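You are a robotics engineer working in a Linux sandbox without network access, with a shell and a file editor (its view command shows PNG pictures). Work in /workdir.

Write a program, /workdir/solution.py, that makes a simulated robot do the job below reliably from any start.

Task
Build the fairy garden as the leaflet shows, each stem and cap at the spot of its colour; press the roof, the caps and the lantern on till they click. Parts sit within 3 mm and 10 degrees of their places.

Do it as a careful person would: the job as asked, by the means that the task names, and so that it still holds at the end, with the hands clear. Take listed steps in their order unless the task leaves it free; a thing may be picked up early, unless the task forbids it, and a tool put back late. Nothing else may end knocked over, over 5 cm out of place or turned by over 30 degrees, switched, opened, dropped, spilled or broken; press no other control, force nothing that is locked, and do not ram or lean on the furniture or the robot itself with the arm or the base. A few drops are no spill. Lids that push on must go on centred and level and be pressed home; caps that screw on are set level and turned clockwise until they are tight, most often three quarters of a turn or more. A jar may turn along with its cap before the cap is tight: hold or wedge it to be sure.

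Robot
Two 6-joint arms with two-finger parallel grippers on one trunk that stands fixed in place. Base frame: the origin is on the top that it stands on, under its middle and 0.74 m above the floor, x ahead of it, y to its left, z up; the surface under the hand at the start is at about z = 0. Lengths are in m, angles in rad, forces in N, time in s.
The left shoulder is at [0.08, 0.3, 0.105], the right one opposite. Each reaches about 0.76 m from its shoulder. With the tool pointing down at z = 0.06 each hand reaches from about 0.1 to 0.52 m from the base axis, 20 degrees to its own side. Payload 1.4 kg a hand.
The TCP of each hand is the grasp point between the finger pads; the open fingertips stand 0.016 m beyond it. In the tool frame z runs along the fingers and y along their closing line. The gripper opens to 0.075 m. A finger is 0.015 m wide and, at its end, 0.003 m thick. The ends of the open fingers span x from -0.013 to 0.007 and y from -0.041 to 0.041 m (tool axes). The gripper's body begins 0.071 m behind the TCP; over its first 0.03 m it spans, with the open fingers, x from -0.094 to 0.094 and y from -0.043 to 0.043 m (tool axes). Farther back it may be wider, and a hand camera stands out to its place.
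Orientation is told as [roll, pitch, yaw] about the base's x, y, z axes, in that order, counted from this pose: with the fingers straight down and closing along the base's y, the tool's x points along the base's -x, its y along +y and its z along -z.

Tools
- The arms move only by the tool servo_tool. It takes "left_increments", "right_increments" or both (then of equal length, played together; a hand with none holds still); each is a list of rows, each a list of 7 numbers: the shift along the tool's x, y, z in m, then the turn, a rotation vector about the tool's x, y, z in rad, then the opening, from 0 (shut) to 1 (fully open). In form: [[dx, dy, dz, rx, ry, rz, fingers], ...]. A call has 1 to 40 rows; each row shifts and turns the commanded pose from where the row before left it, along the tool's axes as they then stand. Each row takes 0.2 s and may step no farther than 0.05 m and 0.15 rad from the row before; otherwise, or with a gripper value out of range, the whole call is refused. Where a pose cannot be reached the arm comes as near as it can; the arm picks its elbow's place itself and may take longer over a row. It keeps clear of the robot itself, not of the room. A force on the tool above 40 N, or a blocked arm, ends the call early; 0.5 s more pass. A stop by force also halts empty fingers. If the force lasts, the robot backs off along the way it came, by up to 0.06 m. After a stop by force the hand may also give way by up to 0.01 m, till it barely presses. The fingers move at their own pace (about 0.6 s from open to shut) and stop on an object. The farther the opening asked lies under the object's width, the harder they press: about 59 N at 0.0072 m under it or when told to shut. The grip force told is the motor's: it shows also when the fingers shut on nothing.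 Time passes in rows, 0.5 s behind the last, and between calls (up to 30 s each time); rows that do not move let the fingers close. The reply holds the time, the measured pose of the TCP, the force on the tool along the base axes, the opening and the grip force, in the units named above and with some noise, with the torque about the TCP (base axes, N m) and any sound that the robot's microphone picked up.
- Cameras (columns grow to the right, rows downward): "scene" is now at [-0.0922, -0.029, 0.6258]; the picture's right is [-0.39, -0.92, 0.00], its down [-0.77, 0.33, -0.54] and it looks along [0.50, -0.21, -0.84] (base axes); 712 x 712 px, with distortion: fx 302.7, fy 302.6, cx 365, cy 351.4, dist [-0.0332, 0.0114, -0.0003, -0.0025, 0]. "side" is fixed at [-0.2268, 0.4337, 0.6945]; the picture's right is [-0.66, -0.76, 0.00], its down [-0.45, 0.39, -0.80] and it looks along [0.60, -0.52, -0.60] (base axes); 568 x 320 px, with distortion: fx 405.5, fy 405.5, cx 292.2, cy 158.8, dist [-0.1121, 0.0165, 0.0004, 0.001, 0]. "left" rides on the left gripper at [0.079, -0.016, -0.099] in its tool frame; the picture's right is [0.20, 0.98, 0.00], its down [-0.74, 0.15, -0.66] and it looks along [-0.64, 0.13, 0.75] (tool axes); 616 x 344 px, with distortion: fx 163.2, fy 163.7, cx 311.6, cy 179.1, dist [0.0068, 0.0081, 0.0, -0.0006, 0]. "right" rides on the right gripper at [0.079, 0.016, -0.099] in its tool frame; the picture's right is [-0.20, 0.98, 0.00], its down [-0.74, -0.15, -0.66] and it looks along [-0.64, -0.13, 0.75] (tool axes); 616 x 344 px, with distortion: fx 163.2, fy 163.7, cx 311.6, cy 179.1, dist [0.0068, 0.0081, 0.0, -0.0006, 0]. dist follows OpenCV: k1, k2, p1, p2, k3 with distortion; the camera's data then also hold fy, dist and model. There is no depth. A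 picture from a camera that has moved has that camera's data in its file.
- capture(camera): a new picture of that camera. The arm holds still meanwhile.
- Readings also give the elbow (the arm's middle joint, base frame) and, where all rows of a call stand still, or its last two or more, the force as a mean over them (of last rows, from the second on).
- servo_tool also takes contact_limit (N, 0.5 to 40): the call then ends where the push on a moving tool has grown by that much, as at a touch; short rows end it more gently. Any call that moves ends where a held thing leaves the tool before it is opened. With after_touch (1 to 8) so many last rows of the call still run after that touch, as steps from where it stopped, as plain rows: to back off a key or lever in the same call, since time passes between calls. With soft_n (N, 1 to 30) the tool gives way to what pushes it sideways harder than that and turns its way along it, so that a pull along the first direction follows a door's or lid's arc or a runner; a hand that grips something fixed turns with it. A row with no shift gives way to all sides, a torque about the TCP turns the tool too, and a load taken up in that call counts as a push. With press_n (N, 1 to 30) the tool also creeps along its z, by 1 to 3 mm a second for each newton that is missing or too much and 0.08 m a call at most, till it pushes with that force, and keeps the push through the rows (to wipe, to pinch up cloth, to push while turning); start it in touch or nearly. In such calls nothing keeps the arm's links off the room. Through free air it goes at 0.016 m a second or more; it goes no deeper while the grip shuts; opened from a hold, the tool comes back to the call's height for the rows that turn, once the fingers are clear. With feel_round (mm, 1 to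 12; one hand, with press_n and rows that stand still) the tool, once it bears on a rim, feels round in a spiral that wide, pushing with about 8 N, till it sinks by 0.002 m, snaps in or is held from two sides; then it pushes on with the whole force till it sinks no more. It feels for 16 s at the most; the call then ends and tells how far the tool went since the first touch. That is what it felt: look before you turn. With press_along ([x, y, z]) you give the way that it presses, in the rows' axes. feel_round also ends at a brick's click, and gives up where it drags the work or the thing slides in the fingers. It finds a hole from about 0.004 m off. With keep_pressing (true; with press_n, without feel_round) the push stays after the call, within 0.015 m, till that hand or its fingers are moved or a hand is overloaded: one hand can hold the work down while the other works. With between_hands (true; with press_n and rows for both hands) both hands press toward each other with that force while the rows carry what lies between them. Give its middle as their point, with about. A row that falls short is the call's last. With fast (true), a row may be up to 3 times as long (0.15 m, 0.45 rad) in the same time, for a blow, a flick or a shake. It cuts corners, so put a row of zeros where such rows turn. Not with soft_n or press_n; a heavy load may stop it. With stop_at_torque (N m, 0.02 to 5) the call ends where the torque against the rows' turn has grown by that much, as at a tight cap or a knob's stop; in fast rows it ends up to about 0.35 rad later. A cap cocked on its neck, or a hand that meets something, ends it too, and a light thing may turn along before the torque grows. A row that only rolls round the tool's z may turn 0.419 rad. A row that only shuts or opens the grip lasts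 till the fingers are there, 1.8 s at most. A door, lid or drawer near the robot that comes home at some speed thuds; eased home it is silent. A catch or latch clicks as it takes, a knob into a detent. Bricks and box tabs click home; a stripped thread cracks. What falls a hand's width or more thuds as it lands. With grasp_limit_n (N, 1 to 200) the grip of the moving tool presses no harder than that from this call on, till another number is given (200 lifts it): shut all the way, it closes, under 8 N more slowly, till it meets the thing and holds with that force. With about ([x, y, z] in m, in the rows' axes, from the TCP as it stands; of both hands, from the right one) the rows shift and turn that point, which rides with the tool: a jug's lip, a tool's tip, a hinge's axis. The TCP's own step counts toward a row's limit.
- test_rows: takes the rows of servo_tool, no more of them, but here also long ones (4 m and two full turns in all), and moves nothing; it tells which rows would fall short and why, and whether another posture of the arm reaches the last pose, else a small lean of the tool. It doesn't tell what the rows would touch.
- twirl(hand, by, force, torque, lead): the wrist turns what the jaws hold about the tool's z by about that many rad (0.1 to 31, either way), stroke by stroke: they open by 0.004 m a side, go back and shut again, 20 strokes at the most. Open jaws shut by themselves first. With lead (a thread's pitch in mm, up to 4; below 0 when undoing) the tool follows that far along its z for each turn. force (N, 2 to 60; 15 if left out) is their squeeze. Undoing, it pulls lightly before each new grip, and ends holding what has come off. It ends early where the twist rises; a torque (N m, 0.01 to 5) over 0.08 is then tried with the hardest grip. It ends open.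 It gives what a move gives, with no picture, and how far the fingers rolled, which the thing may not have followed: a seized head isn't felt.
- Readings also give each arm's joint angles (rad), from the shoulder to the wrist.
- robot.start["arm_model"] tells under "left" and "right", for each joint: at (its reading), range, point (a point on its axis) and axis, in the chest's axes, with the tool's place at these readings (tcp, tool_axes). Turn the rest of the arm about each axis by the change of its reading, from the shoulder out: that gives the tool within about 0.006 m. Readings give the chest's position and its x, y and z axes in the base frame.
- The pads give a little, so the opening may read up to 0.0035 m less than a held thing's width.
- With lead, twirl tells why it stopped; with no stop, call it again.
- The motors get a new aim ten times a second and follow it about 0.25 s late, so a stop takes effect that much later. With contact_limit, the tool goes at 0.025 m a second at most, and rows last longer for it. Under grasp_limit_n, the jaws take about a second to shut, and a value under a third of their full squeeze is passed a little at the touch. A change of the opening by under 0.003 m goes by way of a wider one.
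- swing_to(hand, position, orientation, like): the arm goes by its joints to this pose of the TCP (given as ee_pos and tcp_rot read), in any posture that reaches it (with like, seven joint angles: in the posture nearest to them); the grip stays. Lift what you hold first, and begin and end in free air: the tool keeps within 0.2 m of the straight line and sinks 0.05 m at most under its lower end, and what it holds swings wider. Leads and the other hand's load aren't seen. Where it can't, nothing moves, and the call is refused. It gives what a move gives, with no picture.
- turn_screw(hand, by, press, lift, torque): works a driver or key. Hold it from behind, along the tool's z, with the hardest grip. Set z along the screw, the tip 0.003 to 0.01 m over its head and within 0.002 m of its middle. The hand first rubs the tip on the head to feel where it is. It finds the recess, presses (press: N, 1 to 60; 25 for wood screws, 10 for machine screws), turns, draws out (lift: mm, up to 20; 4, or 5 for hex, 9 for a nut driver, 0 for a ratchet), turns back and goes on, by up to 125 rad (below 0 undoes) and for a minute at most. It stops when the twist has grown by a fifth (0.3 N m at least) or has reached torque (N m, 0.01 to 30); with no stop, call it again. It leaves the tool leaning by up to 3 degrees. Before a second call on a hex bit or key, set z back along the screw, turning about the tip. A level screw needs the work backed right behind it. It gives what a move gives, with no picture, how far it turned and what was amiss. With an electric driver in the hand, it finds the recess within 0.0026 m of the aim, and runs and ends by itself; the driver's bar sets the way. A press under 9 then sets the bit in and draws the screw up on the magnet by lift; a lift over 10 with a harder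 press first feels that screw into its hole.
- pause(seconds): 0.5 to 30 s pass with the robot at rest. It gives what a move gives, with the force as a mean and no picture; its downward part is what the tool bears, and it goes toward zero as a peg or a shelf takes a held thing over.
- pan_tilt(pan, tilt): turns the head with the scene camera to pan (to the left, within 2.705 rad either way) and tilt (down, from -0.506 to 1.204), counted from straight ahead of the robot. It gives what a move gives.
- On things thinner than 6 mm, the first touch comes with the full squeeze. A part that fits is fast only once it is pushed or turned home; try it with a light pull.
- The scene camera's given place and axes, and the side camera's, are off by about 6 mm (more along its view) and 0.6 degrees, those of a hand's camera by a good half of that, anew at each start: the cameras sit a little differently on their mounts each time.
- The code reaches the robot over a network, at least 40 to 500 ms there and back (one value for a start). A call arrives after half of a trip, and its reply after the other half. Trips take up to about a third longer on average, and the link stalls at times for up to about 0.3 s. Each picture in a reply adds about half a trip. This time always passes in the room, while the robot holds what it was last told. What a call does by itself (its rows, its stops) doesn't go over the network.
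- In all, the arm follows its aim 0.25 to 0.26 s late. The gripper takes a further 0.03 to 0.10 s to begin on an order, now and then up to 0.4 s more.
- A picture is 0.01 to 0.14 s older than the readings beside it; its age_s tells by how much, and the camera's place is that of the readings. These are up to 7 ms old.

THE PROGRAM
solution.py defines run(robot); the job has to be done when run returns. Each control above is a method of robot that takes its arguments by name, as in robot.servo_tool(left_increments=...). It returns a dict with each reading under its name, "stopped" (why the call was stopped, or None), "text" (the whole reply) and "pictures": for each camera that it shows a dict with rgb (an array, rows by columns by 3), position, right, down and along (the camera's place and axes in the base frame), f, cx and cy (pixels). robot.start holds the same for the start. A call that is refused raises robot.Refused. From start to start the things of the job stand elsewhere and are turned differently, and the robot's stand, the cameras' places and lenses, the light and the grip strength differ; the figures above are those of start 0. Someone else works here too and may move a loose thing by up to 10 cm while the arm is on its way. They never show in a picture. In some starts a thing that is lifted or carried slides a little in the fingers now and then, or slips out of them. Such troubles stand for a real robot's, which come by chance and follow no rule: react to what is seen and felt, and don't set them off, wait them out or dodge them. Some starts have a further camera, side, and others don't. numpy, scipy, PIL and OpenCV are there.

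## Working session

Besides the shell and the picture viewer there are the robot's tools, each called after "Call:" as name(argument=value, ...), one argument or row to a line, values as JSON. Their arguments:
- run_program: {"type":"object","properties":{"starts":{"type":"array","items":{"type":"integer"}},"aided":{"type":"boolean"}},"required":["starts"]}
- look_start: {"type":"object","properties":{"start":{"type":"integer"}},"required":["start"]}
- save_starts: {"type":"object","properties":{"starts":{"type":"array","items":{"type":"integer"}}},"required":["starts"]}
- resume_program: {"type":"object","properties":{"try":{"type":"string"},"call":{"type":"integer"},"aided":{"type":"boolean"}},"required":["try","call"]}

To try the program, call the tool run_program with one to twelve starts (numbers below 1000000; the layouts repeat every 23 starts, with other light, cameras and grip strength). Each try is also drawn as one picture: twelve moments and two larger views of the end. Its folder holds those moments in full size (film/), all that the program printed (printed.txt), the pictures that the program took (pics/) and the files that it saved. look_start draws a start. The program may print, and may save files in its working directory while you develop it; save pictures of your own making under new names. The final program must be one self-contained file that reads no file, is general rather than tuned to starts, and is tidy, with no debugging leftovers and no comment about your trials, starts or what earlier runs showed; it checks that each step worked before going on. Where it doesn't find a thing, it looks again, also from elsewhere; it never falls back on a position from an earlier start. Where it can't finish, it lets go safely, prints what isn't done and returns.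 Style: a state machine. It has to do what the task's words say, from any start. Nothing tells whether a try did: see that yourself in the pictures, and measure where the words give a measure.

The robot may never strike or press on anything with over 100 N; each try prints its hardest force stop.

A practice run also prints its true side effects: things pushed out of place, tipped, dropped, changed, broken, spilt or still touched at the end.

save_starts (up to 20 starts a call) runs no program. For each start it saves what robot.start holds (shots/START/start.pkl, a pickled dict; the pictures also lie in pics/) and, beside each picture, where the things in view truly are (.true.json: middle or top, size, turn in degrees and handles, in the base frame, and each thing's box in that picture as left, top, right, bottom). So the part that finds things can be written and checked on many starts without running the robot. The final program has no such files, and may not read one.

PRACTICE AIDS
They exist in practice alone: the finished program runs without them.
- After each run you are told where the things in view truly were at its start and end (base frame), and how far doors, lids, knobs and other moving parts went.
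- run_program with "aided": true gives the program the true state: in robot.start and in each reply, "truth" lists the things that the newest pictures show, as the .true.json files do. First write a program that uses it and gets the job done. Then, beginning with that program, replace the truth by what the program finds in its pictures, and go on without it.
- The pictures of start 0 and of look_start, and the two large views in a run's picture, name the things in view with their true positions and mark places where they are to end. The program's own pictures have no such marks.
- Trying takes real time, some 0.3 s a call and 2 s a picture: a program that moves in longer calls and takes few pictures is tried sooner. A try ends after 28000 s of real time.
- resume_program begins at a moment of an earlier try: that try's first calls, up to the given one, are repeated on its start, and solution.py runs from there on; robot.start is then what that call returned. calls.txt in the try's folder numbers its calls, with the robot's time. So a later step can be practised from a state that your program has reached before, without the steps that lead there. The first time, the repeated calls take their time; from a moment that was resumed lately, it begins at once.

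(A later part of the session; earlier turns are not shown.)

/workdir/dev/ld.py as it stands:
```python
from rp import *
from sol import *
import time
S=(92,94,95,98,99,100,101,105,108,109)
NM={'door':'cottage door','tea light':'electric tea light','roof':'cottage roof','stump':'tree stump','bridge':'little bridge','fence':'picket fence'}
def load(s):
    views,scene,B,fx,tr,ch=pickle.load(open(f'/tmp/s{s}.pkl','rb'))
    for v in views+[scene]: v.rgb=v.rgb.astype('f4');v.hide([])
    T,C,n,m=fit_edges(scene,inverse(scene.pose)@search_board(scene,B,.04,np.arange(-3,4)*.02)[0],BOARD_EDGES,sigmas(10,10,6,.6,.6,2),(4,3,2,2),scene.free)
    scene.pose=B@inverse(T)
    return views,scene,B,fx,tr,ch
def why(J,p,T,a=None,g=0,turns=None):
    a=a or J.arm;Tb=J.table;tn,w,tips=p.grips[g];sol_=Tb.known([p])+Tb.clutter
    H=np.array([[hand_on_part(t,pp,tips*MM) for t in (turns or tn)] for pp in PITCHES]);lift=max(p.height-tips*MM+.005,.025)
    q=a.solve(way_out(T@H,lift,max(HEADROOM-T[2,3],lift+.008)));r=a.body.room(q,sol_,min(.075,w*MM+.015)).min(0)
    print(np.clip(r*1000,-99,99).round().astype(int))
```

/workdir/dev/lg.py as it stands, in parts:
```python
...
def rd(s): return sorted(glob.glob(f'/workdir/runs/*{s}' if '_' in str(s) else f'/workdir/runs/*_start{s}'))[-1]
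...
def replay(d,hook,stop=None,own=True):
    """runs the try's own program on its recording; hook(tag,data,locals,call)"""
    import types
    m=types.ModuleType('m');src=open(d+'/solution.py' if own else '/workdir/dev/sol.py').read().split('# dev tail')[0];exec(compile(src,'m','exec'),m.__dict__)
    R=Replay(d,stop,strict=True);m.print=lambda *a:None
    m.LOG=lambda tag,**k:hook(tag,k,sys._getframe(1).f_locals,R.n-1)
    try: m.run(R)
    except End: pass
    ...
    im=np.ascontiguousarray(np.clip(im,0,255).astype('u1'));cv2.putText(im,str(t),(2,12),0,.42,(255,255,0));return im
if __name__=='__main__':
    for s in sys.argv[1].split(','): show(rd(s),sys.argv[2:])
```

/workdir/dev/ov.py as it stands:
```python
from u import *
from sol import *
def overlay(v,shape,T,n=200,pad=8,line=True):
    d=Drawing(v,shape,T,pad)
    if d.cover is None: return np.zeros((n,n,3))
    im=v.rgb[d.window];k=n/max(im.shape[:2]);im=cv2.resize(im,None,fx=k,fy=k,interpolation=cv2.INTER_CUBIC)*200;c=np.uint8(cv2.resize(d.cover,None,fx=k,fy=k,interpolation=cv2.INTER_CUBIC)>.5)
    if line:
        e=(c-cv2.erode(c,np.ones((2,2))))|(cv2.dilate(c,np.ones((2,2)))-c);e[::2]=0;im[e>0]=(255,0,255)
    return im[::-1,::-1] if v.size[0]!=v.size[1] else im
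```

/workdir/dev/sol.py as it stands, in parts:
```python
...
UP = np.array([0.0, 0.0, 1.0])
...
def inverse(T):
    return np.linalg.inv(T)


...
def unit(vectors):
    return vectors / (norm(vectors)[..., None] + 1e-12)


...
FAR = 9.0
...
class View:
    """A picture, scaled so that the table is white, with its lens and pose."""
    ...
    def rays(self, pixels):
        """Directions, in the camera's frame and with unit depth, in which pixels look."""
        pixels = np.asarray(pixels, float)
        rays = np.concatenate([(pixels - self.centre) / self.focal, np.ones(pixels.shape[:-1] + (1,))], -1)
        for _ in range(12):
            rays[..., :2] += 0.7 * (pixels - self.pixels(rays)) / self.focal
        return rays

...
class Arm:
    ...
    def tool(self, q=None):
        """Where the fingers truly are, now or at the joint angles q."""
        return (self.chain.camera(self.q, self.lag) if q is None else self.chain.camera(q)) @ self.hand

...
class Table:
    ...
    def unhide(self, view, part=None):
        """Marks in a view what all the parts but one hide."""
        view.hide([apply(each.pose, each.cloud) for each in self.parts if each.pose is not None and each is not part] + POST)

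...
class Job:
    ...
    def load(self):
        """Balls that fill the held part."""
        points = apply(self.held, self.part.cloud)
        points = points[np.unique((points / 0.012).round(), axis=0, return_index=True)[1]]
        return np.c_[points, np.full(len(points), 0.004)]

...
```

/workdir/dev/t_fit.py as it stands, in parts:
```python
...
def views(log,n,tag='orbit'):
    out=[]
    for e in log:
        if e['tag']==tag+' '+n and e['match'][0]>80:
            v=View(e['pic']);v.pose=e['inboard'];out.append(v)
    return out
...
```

```bash
cd /workdir/dev; cat > mkds.py <<'E'
# dataset of views per handled part
from lg import *
import copy
def slim(v):
    w=View.__new__(View);w.__dict__.update(v.__dict__);w.rgb=v.rgb.astype('f2');w.bare=v.bare.astype('f2');w.depth=v.depth.astype('f2');w.free=w.grid=None;return w
def fat(w):
    v=copy.copy(w);v.rgb=w.rgb.astype('f4');v.bare=w.bare.astype('f4');v.depth=w.depth.astype('f4');v.free=np.float32(v.depth==FAR)
    k=(*v.focal,*v.centre,*v.dist)
    if k not in View.grids: View.grids[k]=np.float32(v.rays(np.indices(v.size).T))
    v.grid=View.grids[k];return v
if __name__=='__main__':
  for s in sys.argv[1:]:
    out=[];st={}
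    def hook(tag,k,l,n):
        if tag=='state': st['s']=k['state']
        if tag=='grasp':
            J=l['self'];out.append(dict(name=k['name'],call=n,G=k,hand=l['arm'].hand,above=slim(J.views[0]),grasp=slim(l['view']),carry=[],goal=l['part'].goal,roll=l['grip'].roll,probes=[]))
        if not out: return
        e=out[-1]
        if tag=='sight':
            J=l['self'];v=l['view'];keep=v.depth,v.free;J.table.unhide(v,J.part);w=slim(v);v.depth,v.free=keep;w.board=k['board']
            if st['s']=='carry': e['carry'].append(w)
            if st['s']=='insert':
                if st.pop('probed',0): e['after']=w;e['probes'][-1].update(cam=w.pose,board=w.board)
                else: e.setdefault('hover',w)
            if st['s']=='release': e['verify']=w
        if tag=='probe': e['probes'].append(k);st['probed']=1
    replay(rd(s),hook);pickle.dump(out,open(f'/tmp/ds_{s}.pkl','wb'))
E
export OMP_NUM_THREADS=1 OPENBLAS_NUM_THREADS=1; (python mkds.py 014_start94 014_start4 014_start1 & python mkds.py 014_start92 014_start19 014_start11; wait); ls -la /tmp/ds*
cat > t22.py <<'E'
from mkds import *
rows={}
for f in sorted(glob.glob('/tmp/ds_*')):
    for e in pickle.load(open(f,'rb')):
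        if not e['probes']: continue
        p=e['probes'][-1];held=inverse(e['G']['tool'])@e['G']['T'];tool=p['cam']@e['hand']
        if p['board'] is None: s='noboard'
        elif p['sunk']<.0028: s='-'
        else:
            d=(p['board']@e['goal'])[:3,3]-(tool@held)[:3,3];y=unit(tool[:3,1]*[1,1,0]);x=np.cross(UP,y);s='%.1f,%.1f'%(d@x*1000,d@y*1000)
        rows.setdefault(e['name'],[]).append(f"{f[17:-4]}:{s}({len(e['probes'])})")
for k,v in rows.items(): print(k,*v)
E
python t22.py
```

```text
-rw-r--r-- 1 agent agent 256599383 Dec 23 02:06 /tmp/ds_014_start1.pkl
-rw-r--r-- 1 agent agent 171773472 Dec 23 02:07 /tmp/ds_014_start11.pkl
-rw-r--r-- 1 agent agent 231157837 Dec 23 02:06 /tmp/ds_014_start19.pkl
-rw-r--r-- 1 agent agent 273563854 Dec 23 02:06 /tmp/ds_014_start4.pkl
-rw-r--r-- 1 agent agent 176062362 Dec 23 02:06 /tmp/ds_014_start92.pkl
-rw-r--r-- 1 agent agent 262937181 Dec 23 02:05 /tmp/ds_014_start94.pkl
door 1:-1.7,-0.5(4) 11:-(4) 19:-(13) 4:-(13) 92:-(13) 94:-0.8,0.1(1)
tea light 1:-(13) 11:-(12) 19:3.2,0.7(12) 4:-(13) 92:-(13) 94:1.9,0.0(1)
lower storey 1:-0.4,-0.0(2) 11:0.7,0.4(2) 19:-0.0,0.2(9) 4:-(3) 92:-(13) 94:-0.6,-0.1(1)
upper storey 1:-(2) 11:0.3,0.2(7) 19:1.1,1.1(1) 4:-1.1,-0.9(1) 94:-0.5,-0.5(1)
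roof 1:-4.6,-0.3(1) 11:-3.5,3.2(1) 19:-0.5,1.4(1) 4:-2.6,-1.4(1) 94:-2.2,-1.0(4)
lamp post 1:0.3,-0.4(1) 11:-0.9,0.4(4) 19:-2.1,14.2(11) 4:-0.5,0.1(1) 92:-(13) 94:-0.5,0.2(1)
tall stem 1:-1.6,-0.2(1) 19:0.5,0.7(1) 4:-1.2,0.1(2) 92:-(8) 94:-2.1,-0.3(4)
medium stem 1:-1.7,0.4(1) 19:-0.4,0.5(1) 4:-1.3,0.4(1) 92:-7.4,-11.6(6) 94:-1.6,-0.2(2)
short stem 1:-(13) 19:-1.2,0.3(2) 4:-1.4,-0.0(1) 94:-0.5,0.2(1)
lantern 1:-0.7,0.7(4) 11:-2.0,1.0(1) 4:-1.0,1.1(3) 94:-1.3,1.6(1)
purple cap 1:-1.8,0.5(1) 4:-0.9,0.9(1) 92:-3.8,-15.6(6) 94:-1.1,0.0(1)
yellow cap 1:-0.6,0.8(1) 4:-0.7,0.8(1) 92:-0.8,6.4(1) 94:-1.0,0.2(1)
stump 1:-1.4,-0.1(1) 11:-12.4,-15.5(4) 19:2.2,0.3(1) 4:-0.6,-0.1(1) 92:0.4,7.1(1)
bridge 1:-1.0,-0.2(1) 11:-1.5,-0.2(1) 19:0.1,0.3(1) 4:-0.3,-0.1(2) 92:-(13) 94:-0.2,0.2(1)
fence 1:-3.1,-0.6(12) 1:-1.1,-0.6(1) 1:-0.8,0.5(2) 19:1.0,-20.0(2) 4:-(1) 4:0.6,-0.3(3) 4:-(13) 92:-(13) 92:0.8,0.7(2) 94:0.7,0.3(1) 94:-0.1,0.6(1)
chimney pot 19:-(2) 4:0.1,-0.3(2) 94:1.0,1.1(7)
blue cap 19:0.4,0.1(2) 4:-0.9,-0.1(3) 94:1.0,0.4(1)
```

```bash
cd /workdir/dev; python lg.py 014_start11,014_start19 | cut -c1-230 | sed 's/ F[0-9-]*\/[0-9.-]* F[0-9-]*\/[0-9.-]*//' | head -48
```

```text
/014_start11 
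34 door s-7 k9 p-0.00 t90 [rev fence q0.94 11mm]
36 door s-7 k9 p-0.15 t90 [rev fence q1.42 8mm] [rev fence q1.33 7mm] [rev fence q0.76 7mm] G q0.63 o22.9 P: 2.4 2.4 2.2 2.5 V q0.69(-1.6 0.6 -0.0|-0.0 -0.1 -0.1)
120 tea light s-5 k9 p-0.15 t135 [rev fence q1.28 7mm] G q0.63 o32.5 P: 2.2 2.5 1.9 1.6 2.3 2.1 2.3 1.7 2.5 2.2 1.5 2.5 V q0.31(1.3 3.2 -0.0|-0.0 -0.0 0.0)
344 lower storey s-5 k9 p-0.15 t120 G q0.74 o52.1 P: 1.5 2.9 V q0.70(-0.1 0.6 0.0|-0.5 -0.0 1.1)
409 upper storey s-5 k9 p-0.15 t105
411 upper storey s-6 k9 p-0.15 t90 G q0.77 o48.0 P: 1.1 0.5 0.5 1.9 1.5 -3.6 4.0 V q-0.42(1.7 -1.7 -0.0|0.1 -0.0 1.0)
575 roof s-6 k9 p-0.45 t120 G q0.68 o17.7 P: 6.4 F6/20.7 F13/22.2 F10/31.2 F8/43.2 V q-1.22(-1.5 -1.6 -0.0|-0.0 -0.0 0.0)
629 chimney pot s-7 k9 p-0.30 t90 G q-1.26 o0.0 P:
645 chimney pot s-7 k9 p-0.30 t90 [rev chimney pot q0.08 12mm]
649 chimney pot s-7 k9 p-0.30 t90 G q-2.55 o0.0 P:
663 lamp post s-8 k9 p-0.45 t60 G q0.85 o10.5 P: -0.6 -0.3 2.4 3.6 V q0.71(-0.9 -1.5 0.0|-0.3 0.3 0.0)
754 tall stem s-6 k9 p-0.15 t75 G q0.13 o0.0 P:
770 tall stem s-6 k9 p-0.15 t75 [rev tall stem q-0.41 8mm]
775 medium stem s-6 k9 p-0.15 t45 G q-7.50 o0.0 P:
790 medium stem s-6 k9 p-0.15 t60 [rev medium stem q-10.29 8mm] [rev short stem q0.83 5mm]
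795 short stem s-6 k9 p-0.45 t45 G q-0.98 o0.0 P:
812 short stem s-6 k9 p-0.45 t45 [rev short stem q-4.86 8mm] [rev stump q0.92 5mm]
816 short stem s-9 k9 p-0.60 t90 G q0.67 o12.4 P:
846 lantern s-7 k9 p-0.15 t60
848 lantern s-7 k9 p-0.15 t60 G q0.79 o18.9 P: 5.0 F3/5.6C F19/7.3 F21/8.9 F26/11.1 V q0.58(0.8 0.8 -0.0|-0.0 -0.0 1.7)
891 stump s-9 k9 p-0.60 t60 [rev stump q1.02 6mm] G q0.76 o24.2 P: -1.4 -1.2 -1.3 5.6 V q0.19(-2.4 -0.5 -0.0|-0.0 -0.1 -0.0)
993 bridge s-8 k9 p0.15 t0 G q0.72 o18.9 P: 5.0 V q0.80(1.4 -0.2 -0.0|0.0 -0.0 -0.0)
1041 fence s-8 k9 p0.15 t180 [rev fence q0.68 6mm] G q-0.04 o4.0 P:
/014_start19 
34 door s-7 k9 p-0.15 t90 [rev fence q0.97 8mm]
36 door s-7 k9 p-0.15 t90 G q0.61 o23.0 P: 1.4 0.2 0.5 0.2 1.3 0.3 0.4 0.2 0.2 1.1 0.2 0.4 0.3
272 tea light s-6 k9 p-0.15 t135 G q0.64 o32.3 P: 1.4 1.5 1.2 1.2 1.0 1.1 1.2 1.5 1.2 1.4 1.4 3.6 V q0.72(0.2 0.7 0.0|0.1 0.1 0.0)
494 lower storey s-5 k9 p-0.15 t120 G q0.71 o52.5 P: 0.8 1.4 1.4 1.8 1.0 1.2 2.1 1.6 3.7 V q0.66(0.4 -0.2 0.0|-0.2 -0.0 2.3)
667 upper storey s-5 k9 p-0.15 t105 [rev fence q0.78 7mm] G q0.79 o48.6 P: 3.9 V q0.80(0.1 1.0 0.0|-0.1 0.0 0.9)
709 roof s-6 k9 p-0.30 t120 G q0.67 o17.7 P: 4.5C F9/6.7 F14/7.6 F20/9.2 F22/13.5 V q0.67(0.1 -2.4 0.1|-0.3 -0.1 -0.0)
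761 chimney pot s-7 k9 p-0.30 t120 G q0.71 o14.6 P: -1.5 2.6 V q-0.52(0.1 -1.1 -0.0|0.0 0.0 0.0)
831 lamp post s-8 k9 p-0.75 t60 G q0.79 o10.5 P: 0.8 1.4 1.3 1.0 0.7 1.0 0.9 0.8 2.0 0.5 3.4 V q-0.50(-1.2 -1.5 -0.0|0.0 0.1 0.0)
1069 tall stem s-5 k9 p-0.15 t60 G q0.62 o12.8 P: 6.0 V q0.66(0.0 -0.5 -0.0|-0.0 -0.0 -0.0)
1121 medium stem s-5 k9 p-0.15 t45 G q0.61 o13.1 P: 7.3 V q0.68(0.1 -0.6 -0.0|-0.0 -0.1 -0.0)
1173 short stem s-5 k9 p-0.15 t45 G q0.42 o12.9 P: 0.7 6.8 V q0.61(0.1 -0.2 -0.0|-0.0 0.0 -0.0)
1240 lantern s-9 k9 p-0.60 t60
1247 lantern s-9 k9 p-0.60 t0
1255 purple cap s-7 k9 p-0.15 t45
1267 purple cap s-7 k9 p-0.15 t45 [rev purple cap q1.17 5mm] G q-1.72 o0.0 P:
1281 yellow cap s-7 k9 p-0.15 t30 [rev purple cap q-3.82 16mm] G q-2.56 o0.0 P:
1295 yellow cap s-7 k9 p-0.15 t30 [rev yellow cap q-5.84 9mm]
1299 yellow cap s-7 k9 p-0.15 t45 G q-7.61 o0.0 P:
1313 blue cap s-9 k9 p-0.45 t0 G q0.66 o28.9 P: 1.9 4.5 F11/9.9C F18/11.3 F20/15.2 F26/15.9 V q0.66(-0.4 0.2 -0.0|0.0 0.0 0.0)
1376 stump s-8 k9 p-0.60 t60 G q0.77 o25.0 P: 3.9 V q0.70(-0.1 0.3 -0.0|0.0 -0.0 0.0)
1426 bridge s-9 k9 p0.15 t0 G q0.60 o19.0 P: 3.8 V q0.72(1.7 -0.1 -0.0|-0.0 -0.0 1.3)
1457 fence s-8 k9 p-0.15 t180 G q0.47 o3.9 P: 0.3 3.1 V q0.11(1.4 -2.2 -0.0|0.0 0.0 -0.7)
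1510 fence s-7 k9 p-0.00 t180 G q0.37 o0.0 P:
```

```bash
cd /workdir; ls; wc -l src/*.py
```

```text
build.sh
dev
pics
runs
shots
solution.py
src
start0
   99 src/00_head.py
   48 src/10_board.py
  117 src/20_chain.py
  139 src/30_view.py
   11 src/32_paints.py
  149 src/34_shape.py
  104 src/36_kit.py
   71 src/38_parts.py
   35 src/40_findboard.py
   68 src/42_room.py
   93 src/44_search.py
  103 src/46_body.py
  180 src/50_arm.py
   81 src/55_grip.py
  143 src/60_table.py
  347 src/70_job.py
 1788 total
```

```bash
cd /workdir; cat src/00_head.py src/10_board.py src/20_chain.py src/30_view.py
```

```text
"""Builds the fairy garden with two soft arms, guided by the hand cameras.

Poses are 4 x 4 matrices in metres. The kit's tables are in millimetres.
"""
import cv2
import numpy as np
from scipy import ndimage
from scipy.optimize import least_squares
from scipy.sparse.csgraph import dijkstra
from scipy.spatial.transform import Rotation

MM = 0.001
UP = np.array([0.0, 0.0, 1.0])
TOOL_DOWN = np.diag([-1.0, 1.0, -1.0])


# ---------------------------------------------------------------- geometry

def rot(vector):
    return cv2.Rodrigues(np.asarray(vector, float))[0]


def rotvec(matrix):
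    return Rotation.from_matrix(matrix).as_rotvec()


def pose(rotation=None, place=(0.0, 0.0, 0.0)):
    T = np.eye(4)
    if rotation is not None:
        T[:3, :3] = rotation
    T[:3, 3] = place
    return T


def shift(x=0.0, y=0.0, z=0.0):
    return pose(None, (x, y, z))


def flat(x, y, yaw, z=0.0):
    return pose(rot(UP * yaw), (x, y, z))


def step(six):
    """The pose made of a shift and a rotation vector."""
    return pose(rot(six[3:]), six[:3])


def inverse(T):
    return np.linalg.inv(T)


def between(A, B):
    """Shift and rotation vector that lead from A to B, in A's axes."""
    D = inverse(A) @ B
    return np.r_[D[:3, 3], rotvec(D[:3, :3])]


def apply(T, points):
    return np.asarray(points) @ T[:3, :3].T + T[:3, 3]


def carry(poses, points):
    """The same points as each of many poses puts them."""
    return points @ np.swapaxes(poses[..., :3, :3], -1, -2) + poses[..., None, :3, 3]


def yaw_of(T):
    return np.arctan2(T[1, 0] - T[0, 1], T[0, 0] + T[1, 1])


def tilt_of(T):
    return np.arccos(np.clip(T[2, 2], -1, 1))


def levelled(T, z=0.0):
    return flat(T[0, 3], T[1, 3], yaw_of(T), z)


def wrap(angle, period=2 * np.pi):
    return (angle + period / 2) % period - period / 2


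def norm(vectors):
    return np.linalg.norm(vectors, axis=-1)


def unit(vectors):
    return vectors / (norm(vectors)[..., None] + 1e-12)


def circle(count, start=0.0):
    angles = start + np.arange(count) * 2 * np.pi / count
    return np.c_[np.cos(angles), np.sin(angles)]


def tool_pose(place, roll=0.0, pitch=0.0, yaw=0.0):
    return pose(rot(UP * yaw) @ rot([0, pitch, 0]) @ rot([roll, 0, 0]) @ TOOL_DOWN, place)


# ---------------------------------------------------------------- the garden base

LAWN = 20.0
BOARD_HALF = np.array([140.0, 90.0])
SPOTS = {"black": (-118, -30), "purple": (52, 56), "yellow": (112, 52), "blue": (108, -6), "brown": (114, -60)}
STONES = [(-75, -20), (-64, -34), (-46, -36), (-29, -33), (52, -34), (67, -28), (79, -15)]
COTTAGE = (-75, 36)
DOOR_SLOT = (-75, 1.5)
FENCE_SLOTS = [(-102, -74), (-46, -74), (62, -74)]
BRIDGE_SLOTS = [(-11, -32), (35, -32)]
GREEN = np.array([-0.5, 1.0, -0.5])


def board_outlines():
    """Anticlockwise outlines on the lawn, each with the colour mix that rises outwards."""
    def box(centre, half):
        return centre + np.array([(-1, -1), (1, -1), (1, 1), (-1, 1)]) * half

    y = np.linspace(-BOARD_HALF[1], BOARD_HALF[1], 40)
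    x = 12.1 + 7 * np.cos((y - 9.8) / 26.56)
    outlines = [(box(0, BOARD_HALF - 0.4), -GREEN), (np.r_[np.c_[x + 13.6, y], np.c_[x - 13.6, y][::-1]], GREEN)]
    outlines += [(centre + 13.55 * circle(24), np.array([-0.7, 0.7, 0]) if colour == "yellow" else GREEN)
                 for colour, centre in SPOTS.items()]
    outlines += [(centre + circle(14) * [7.95, 6.4], GREEN) for centre in STONES]
    outlines += [(box(DOOR_SLOT, (12.6, 3.1)), GREEN)]
    outlines += [(box(centre, (22.6, 3.1)), GREEN) for centre in FENCE_SLOTS]
    outlines += [(box(centre, (5.6, 10.6)), GREEN) for centre in BRIDGE_SLOTS]
    return outlines


def board_edges():
    points, directions, mixes, groups = [], [], [], []
    for number, (outline, mix) in enumerate(board_outlines()):
        for side, (a, b) in enumerate(zip(outline, np.roll(outline, -1, axis=0))):
            count = max(1, int(norm(b - a) / 4))
            for share in (np.arange(count) + 0.5) / count:
                point = a + share * (b - a)
                if abs(point[1]) < 89 or not -12 < point[0] < 23:
                    points.append([*point, LAWN])
                    directions.append([*unit(b - a), 0])
                    mixes.append(mix)
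                    groups.append(number + 3 if number else side)
    return np.array(points) * MM, np.array(directions), np.array(mixes), np.array(groups)


BOARD_EDGES = board_edges()


# ---------------------------------------------------------------- arm kinematics

class Chain:
    """The links of one arm as the motors read them, and how the real arm departs from that."""

    ZERO = np.array([0, 0, np.pi / 2, 0, np.pi / 2, 0])
    # Expected size of each error: foot shift and tilt, joint zeros, sag, play, camera mount.
    SPREAD = np.r_[0.02, 0.02, 0.005, [0.02] * 2, 0.01, 0.015, 0.015, [0.03] * 3,
                   0.002, 0.002, 0.008, 0.008, [0.001] * 6, [0.005] * 3, [0.01] * 3]
    USUAL = np.r_[np.zeros(15), [0.0013] * 6, np.zeros(6)]

    def __init__(self, side, ranges):
        self.sign = sign = 1 if side == "right" else -1
        y = -0.3 * sign
        self.points = np.array([[0.06, y, 0.064], [0.08, y, 0.105], [0.08, y, 0.369],
                                [0.325, y, 0.429], [0.399, y, 0.429], [0.399, y, 0.429]])
        self.axes = np.array([[0, 0, sign], [0, 1, 0], [0, 1, 0], [0, 1, 0],
                              [0, 0, -sign], [sign, 0, 0]], float)
        self.tool = pose(np.array([[0, 0, 1], [0, 1, 0], [-1, 0, 0]]), [0.5652, y, 0.385])
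        self.foot = self.points[0] * [1, 1, 0]
        self.low, self.high = np.delete(np.array(ranges), 2, axis=0).T
        self.skews = [np.cross(np.eye(3), axis) for axis in self.axes]
        self.errors = self.USUAL.copy()
        self.mount, self.frame = np.eye(4), np.eye(4)

    def links(self, q):
        """How each link has moved from the zero posture; q may hold many postures."""
        q = np.asarray(q) - self.ZERO
        T, links = np.eye(4), []
        for i, (K, point) in enumerate(zip(self.skews, self.points)):
            angle = q[..., i, None, None]
            R = np.eye(3) + np.sin(angle) * K + (1 - np.cos(angle)) * (K @ K)
            joint = np.zeros(q.shape[:-1] + (4, 4))
            joint[..., :3, :3], joint[..., :3, 3], joint[..., 3, 3] = R, point - R @ point, 1
            T = T @ joint
            links.append(T)
        return links

    def forward(self, q):
        return self.links(q)[-1] @ self.tool

    def joints(self, q):
        """Place and axis of each joint, and the tool's pose."""
        links = self.links(q)
        places = np.stack([T[..., :3, :3] @ p + T[..., :3, 3] for T, p in zip(links, self.points)], -2)
        axes = np.stack([T[..., :3, :3] @ a for T, a in zip(links, self.axes)], -2)
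        return places, axes, links[-1] @ self.tool

    def jacobian(self, q, point=(0.0, 0.0, 0.0)):
        """Motion of a point of the tool, and the tool's turn, for each joint (base axes)."""
        places, axes, T = self.joints(q)
        return np.vstack([np.cross(axes, apply(T, point) - places).T, axes.T])

    def backward(self, T):
        """Joint angles for poses as read; NaN beyond the arm's length."""
        R = T[..., :3, :3]
        x, y, z = np.moveaxis(T[..., :3, 3] - R @ [0.044, 0, 0.1662] - self.foot, -1, 0)
        swing = np.arctan2(y, x)
        cos, sin = np.cos(swing)[..., None], np.sin(swing)[..., None]
        ahead, across = cos * R[..., 0, :] + sin * R[..., 1, :], cos * R[..., 1, :] - sin * R[..., 0, :]
        pitch, aside = np.arctan2(-R[..., 2, 2], ahead[..., 2]), np.arcsin(np.clip(across[..., 2], -1, 1))
        out, up = np.hypot(x, y) - 0.02 - 0.074 * np.cos(pitch), z - 0.105 + 0.074 * np.sin(pitch)
        upper, fore = 0.264, np.hypot(0.245, 0.06)
        cosine = (out ** 2 + up ** 2 - upper ** 2 - fore ** 2) / (2 * upper * fore)
        bend = np.arccos(np.where(abs(cosine) < 0.98, cosine, np.nan))
        shoulder = np.arctan2(out, up) - np.arctan2(fore * np.sin(bend), upper + fore * cosine)
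        elbow = bend + np.arctan2(0.06, 0.245)
        return np.stack([self.sign * swing, shoulder, elbow, pitch - shoulder - elbow + np.pi / 2,
                         np.pi / 2 - self.sign * aside, self.sign * np.arctan2(across[..., 0], across[..., 1])], -1)

    def margin(self, q):
        """Angle left to the nearest joint stop."""
        return np.nan_to_num(np.minimum(q - self.low, self.high - q).min(-1), nan=-1.0)

    def real(self, q, lag=0.0, errors=None):
        """True pose of the arm's stand and true joint angles; lag (-1 to 1) tells which way each joint last moved."""
        e = self.errors if errors is None else errors
        places, axes, T = self.joints(q)
        weight = (places[..., 4, :] + 0.3 * (T[..., :3, 3] - places[..., 4, :]))[..., None, :] - places
        torque = 15 * (axes[..., 1] * weight[..., 0] - axes[..., 0] * weight[..., 1])
        stand = self.frame @ shift(*self.foot) @ step(np.r_[e[:5], 0]) @ shift(*-self.foot)
        return stand, q + e[5:11] + np.r_[0, e[11:15], 0] * torque - e[15:21] * lag

    def camera(self, q, lag=0.0, errors=None):
        """True pose of the hand camera."""
        stand, true = self.real(q, lag, errors)
        return stand @ self.forward(true) @ self.mount @ step((self.errors if errors is None else errors)[21:])

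    def calibrate(self, sightings, board):
        """Fits the errors to sightings (q, lag, camera in the board's frame, spell).

        The board lies level, somewhere near `board`, and still within each spell.
        The frame is tied to the place that the readings give for a hand straight ahead of the shoulder.
        """
        q, lag, seen, spell = (np.array(column) for column in zip(*sightings))
        _, spell = np.unique(spell, return_inverse=True)
        back, home = inverse(seen), tool_pose([0.4, self.foot[1], 0.11])
        share = np.eye(spell.max() + 1)[spell]
        share = share @ (share / share.sum(0)).T

        def misfit(scaled):
            cameras = self.camera(q, lag, self.USUAL + scaled * self.SPREAD)
            boards = inverse(board) @ cameras @ back
            turn = rotvec(boards[:, :3, :3])
            mean_turn = share @ turn * UP
            slide = apply(inverse(board), cameras[:, :3, 3]) - Rotation.from_rotvec(mean_turn).apply(seen[:, :3, 3])
            mean_slide = share @ slide * [1, 1, 0]
            gaps = np.c_[(slide - mean_slide) / 0.0005, (turn - mean_turn) / 0.0025]
            gaps /= np.sqrt(np.sqrt(1 + (gaps ** 2).mean(1, keepdims=True) / 2))
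            stand, true = self.real(self.backward(home), 0.0, self.USUAL + scaled * self.SPREAD)
            return np.r_[gaps.ravel(), scaled, (stand @ self.forward(true) - self.frame @ home)[:3, 3] / 0.003]

        fit = least_squares(misfit, (self.errors - self.USUAL) / self.SPREAD, max_nfev=12)
        self.errors = self.USUAL + fit.x * self.SPREAD
        return np.sqrt((fit.fun[:6 * len(q)].reshape(-1, 6) ** 2).mean(1))


# ---------------------------------------------------------------- pictures

FAR = 9.0
DAYLIGHT = np.array([0.85, 0.0, 0.0, 0.15])
CONTRAST = np.array([[0.4, 0.4, 0.4], [1.0, -1.0, 0.0], [0.6, 0.6, -1.2]], np.float32).T


class View:
    """A picture, scaled so that the table is white, with its lens and pose."""

    grids = {}

    def __init__(self, picture, white=None):
        self.rgb = np.asarray(picture["rgb"], np.float32) / 255
        self.focal = np.array([picture["f"], picture.get("fy", picture["f"])])
        self.centre = np.array([picture["cx"], picture["cy"]])
        self.dist = np.array(picture.get("dist", np.zeros(5)), float)
        axes = np.array([picture["right"], picture["down"], picture["along"]]).T
        self.told = pose(Rotation.from_matrix(axes).as_matrix(), picture["position"])
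        self.pose = self.told
        self.size = np.array(self.rgb.shape[1::-1])
        self.bare = np.full(self.rgb.shape[:2], FAR, np.float32)
        self.hide([])
        lens = (*self.focal, *self.centre, *self.dist)
        if lens not in self.grids:
            self.grids[lens] = np.float32(self.rays(np.indices(self.size).T))
        self.grid = self.grids[lens]
        self.white = self.table_colour(white)
        self.rgb /= self.white

    def table_colour(self, fallback):
        x, y = np.mgrid[0.0:0.5:0.008, -0.5:0.3:0.008].reshape(2, -1)
        points = apply(inverse(self.pose), np.c_[x, y, 0 * x])
        pixels = self.pixels(points)
        pixels = pixels[self.inside(pixels) & (points[:, 2] > 0.03)].astype(int)
        colours = self.rgb[pixels[:, 1], pixels[:, 0]]
        colours = colours[(colours.min(1) > 0.76 * colours.max(1)) & (colours.min(1) > 0.32)]
        if len(colours) < 40:
            return np.percentile(self.rgb, 80, axis=(0, 1)).astype(np.float32) if fallback is None else fallback
        level = colours.mean(1, keepdims=True)
        return (np.median(colours / level, axis=0) * np.percentile(level, 70)).astype(np.float32)

    def hide(self, clouds):
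        """Notes what stands in the way besides the robot: the hull of each cloud of points."""
        self.depth = self.bare.copy()
        for points in sorted((apply(inverse(self.pose), cloud) for cloud in clouds), key=lambda p: -norm(p.mean(0))):
            if points[:, 2].min() > 0.01:
                hull = cv2.convexHull(np.int32(self.pixels(points) * 16))
                cv2.fillConvexPoly(self.depth, hull, float(points[:, 2].mean()), 8, 4)
        self.depth = np.minimum(self.depth, self.bare)
        self.free = np.float32(self.depth == FAR)

    def pixels(self, points):
        """Pixels of points given in the camera's frame."""
        depth = np.maximum(points[..., 2], 1e-3)
        x, y = points[..., 0] / depth, points[..., 1] / depth
        k1, k2, p1, p2, k3 = self.dist
        r2 = np.minimum(x * x + y * y, 6.0)
        x, y = np.clip(x, -8, 8), np.clip(y, -8, 8)
        radial = 1 + r2 * (k1 + r2 * (k2 + r2 * k3))
        return np.stack([x * radial + 2 * p1 * x * y + p2 * (r2 + 2 * x * x),
                         y * radial + p1 * (r2 + 2 * y * y) + 2 * p2 * x * y], -1) * self.focal + self.centre

    def project(self, points):
        return self.pixels(apply(inverse(self.pose), points))

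    def rays(self, pixels):
        """Directions, in the camera's frame and with unit depth, in which pixels look."""
        pixels = np.asarray(pixels, float)
        rays = np.concatenate([(pixels - self.centre) / self.focal, np.ones(pixels.shape[:-1] + (1,))], -1)
        for _ in range(12):
            rays[..., :2] += 0.7 * (pixels - self.pixels(rays)) / self.focal
        return rays

    def inside(self, pixels, border=0):
        return ((pixels >= border) & (pixels <= self.size - 1 - border)).all(-1)


def sample(image, pixels, border=cv2.BORDER_CONSTANT):
    pixels = np.asarray(pixels, np.float32)
    values = cv2.remap(image, pixels.reshape(len(pixels), -1, 2), None, cv2.INTER_LINEAR, borderMode=border)
    return values.reshape(pixels.shape[:-1] + image.shape[2:])


def blur(image, sigma):
    return cv2.GaussianBlur(image, (0, 0), sigma)


def motion(view, points, origin, axes):
    """Pixel motion of camera-frame points for a shift along, and a turn about, each of the axes."""
    pixels = view.pixels(points)
    lens = np.stack([(view.pixels(points + d * 1e-5) - pixels) / 1e-5 for d in np.eye(3)], -1)
    turns = np.stack([np.cross(axis, points - origin) for axis in axes.T], -1)
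    return np.concatenate([lens @ axes, lens @ turns], -1)


def fit_edges(view, T, edges, spread, reaches, free):
    """Moves a model (pose T in the camera's frame) onto the colour steps along its edges.

    edges: points, their directions, the colour mix that rises across each, and the outline that it
    belongs to (an outline may look a little swollen as a whole).
    Returns the pose, its covariance, and the numbers of matched and of visible points.
    """
    first = T
    swell = np.eye(edges[3].max() + 1)[edges[3]]
    prior = np.eye(6 + swell.shape[1]) / 0.25 ** 2
    prior[:6, :6] = np.linalg.inv(spread)
    result = T, spread, 0, 0
    for reach in reaches:
        points = apply(T, edges[0])
        pixels = view.pixels(points)
        along = view.pixels(points + edges[1] @ T[:3, :3].T * 1e-4) - pixels
        across = unit(along[:, ::-1] * [-1, 1])
        offsets = np.arange(-reach - 2.5, reach + 2.6, 0.5)
        lines = pixels[:, None] + across[:, None] * offsets[:, None]
        shown = (points[:, 2] > 0.02) & (sample(free, lines).min(1) > 0.99)
        if shown.sum() < 12:
            return T, spread, 0, shown.sum()
        points, across = points[shown], across[shown]
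        profile = np.einsum("nkc,nc->nk", sample(view.rgb, lines[shown]), edges[2][shown])
        slope = ndimage.gaussian_filter1d(profile, 1.6, axis=1, order=1, mode="nearest")[:, 3:-3]
        best = slope[:, 1:-1].argmax(1) + 1
        left, peak, right = (slope[np.arange(len(best)), best + k] for k in (-1, 0, 1))
        gap = offsets[3:][best] + 0.25 * (left - right) / np.minimum(left + right - 2 * peak, -1e-6)
        trust = (peak >= np.maximum(left, right)) * np.clip((peak - 0.005) / 0.01, 0, 1)
        gap = np.where(trust > 0, gap, 0)
        J = np.einsum("nc,nck->nk", across, motion(view, points, T[:3, 3], T[:3, :3]))
        J = np.c_[J, swell[shown]]
        drift, change = np.r_[between(first, T), swell[0] * 0], np.zeros(len(prior))
        for scale in np.geomspace(reach / 1.5, max(0.3, reach / 8), 8):
            weight = trust / (1 + ((gap - J @ change) / scale) ** 2) ** 2 / 0.5 ** 2
            information = J.T @ (J * weight[:, None]) + prior
            change = np.linalg.solve(information, J.T @ (weight * gap) - prior @ drift)
        T = T @ step(change[:6])
        matched = (trust > 0.2) & (abs(gap - J @ change) < 0.7)
        result = T, np.linalg.inv(information)[:6, :6], matched.sum(), shown.sum()
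    return result
```

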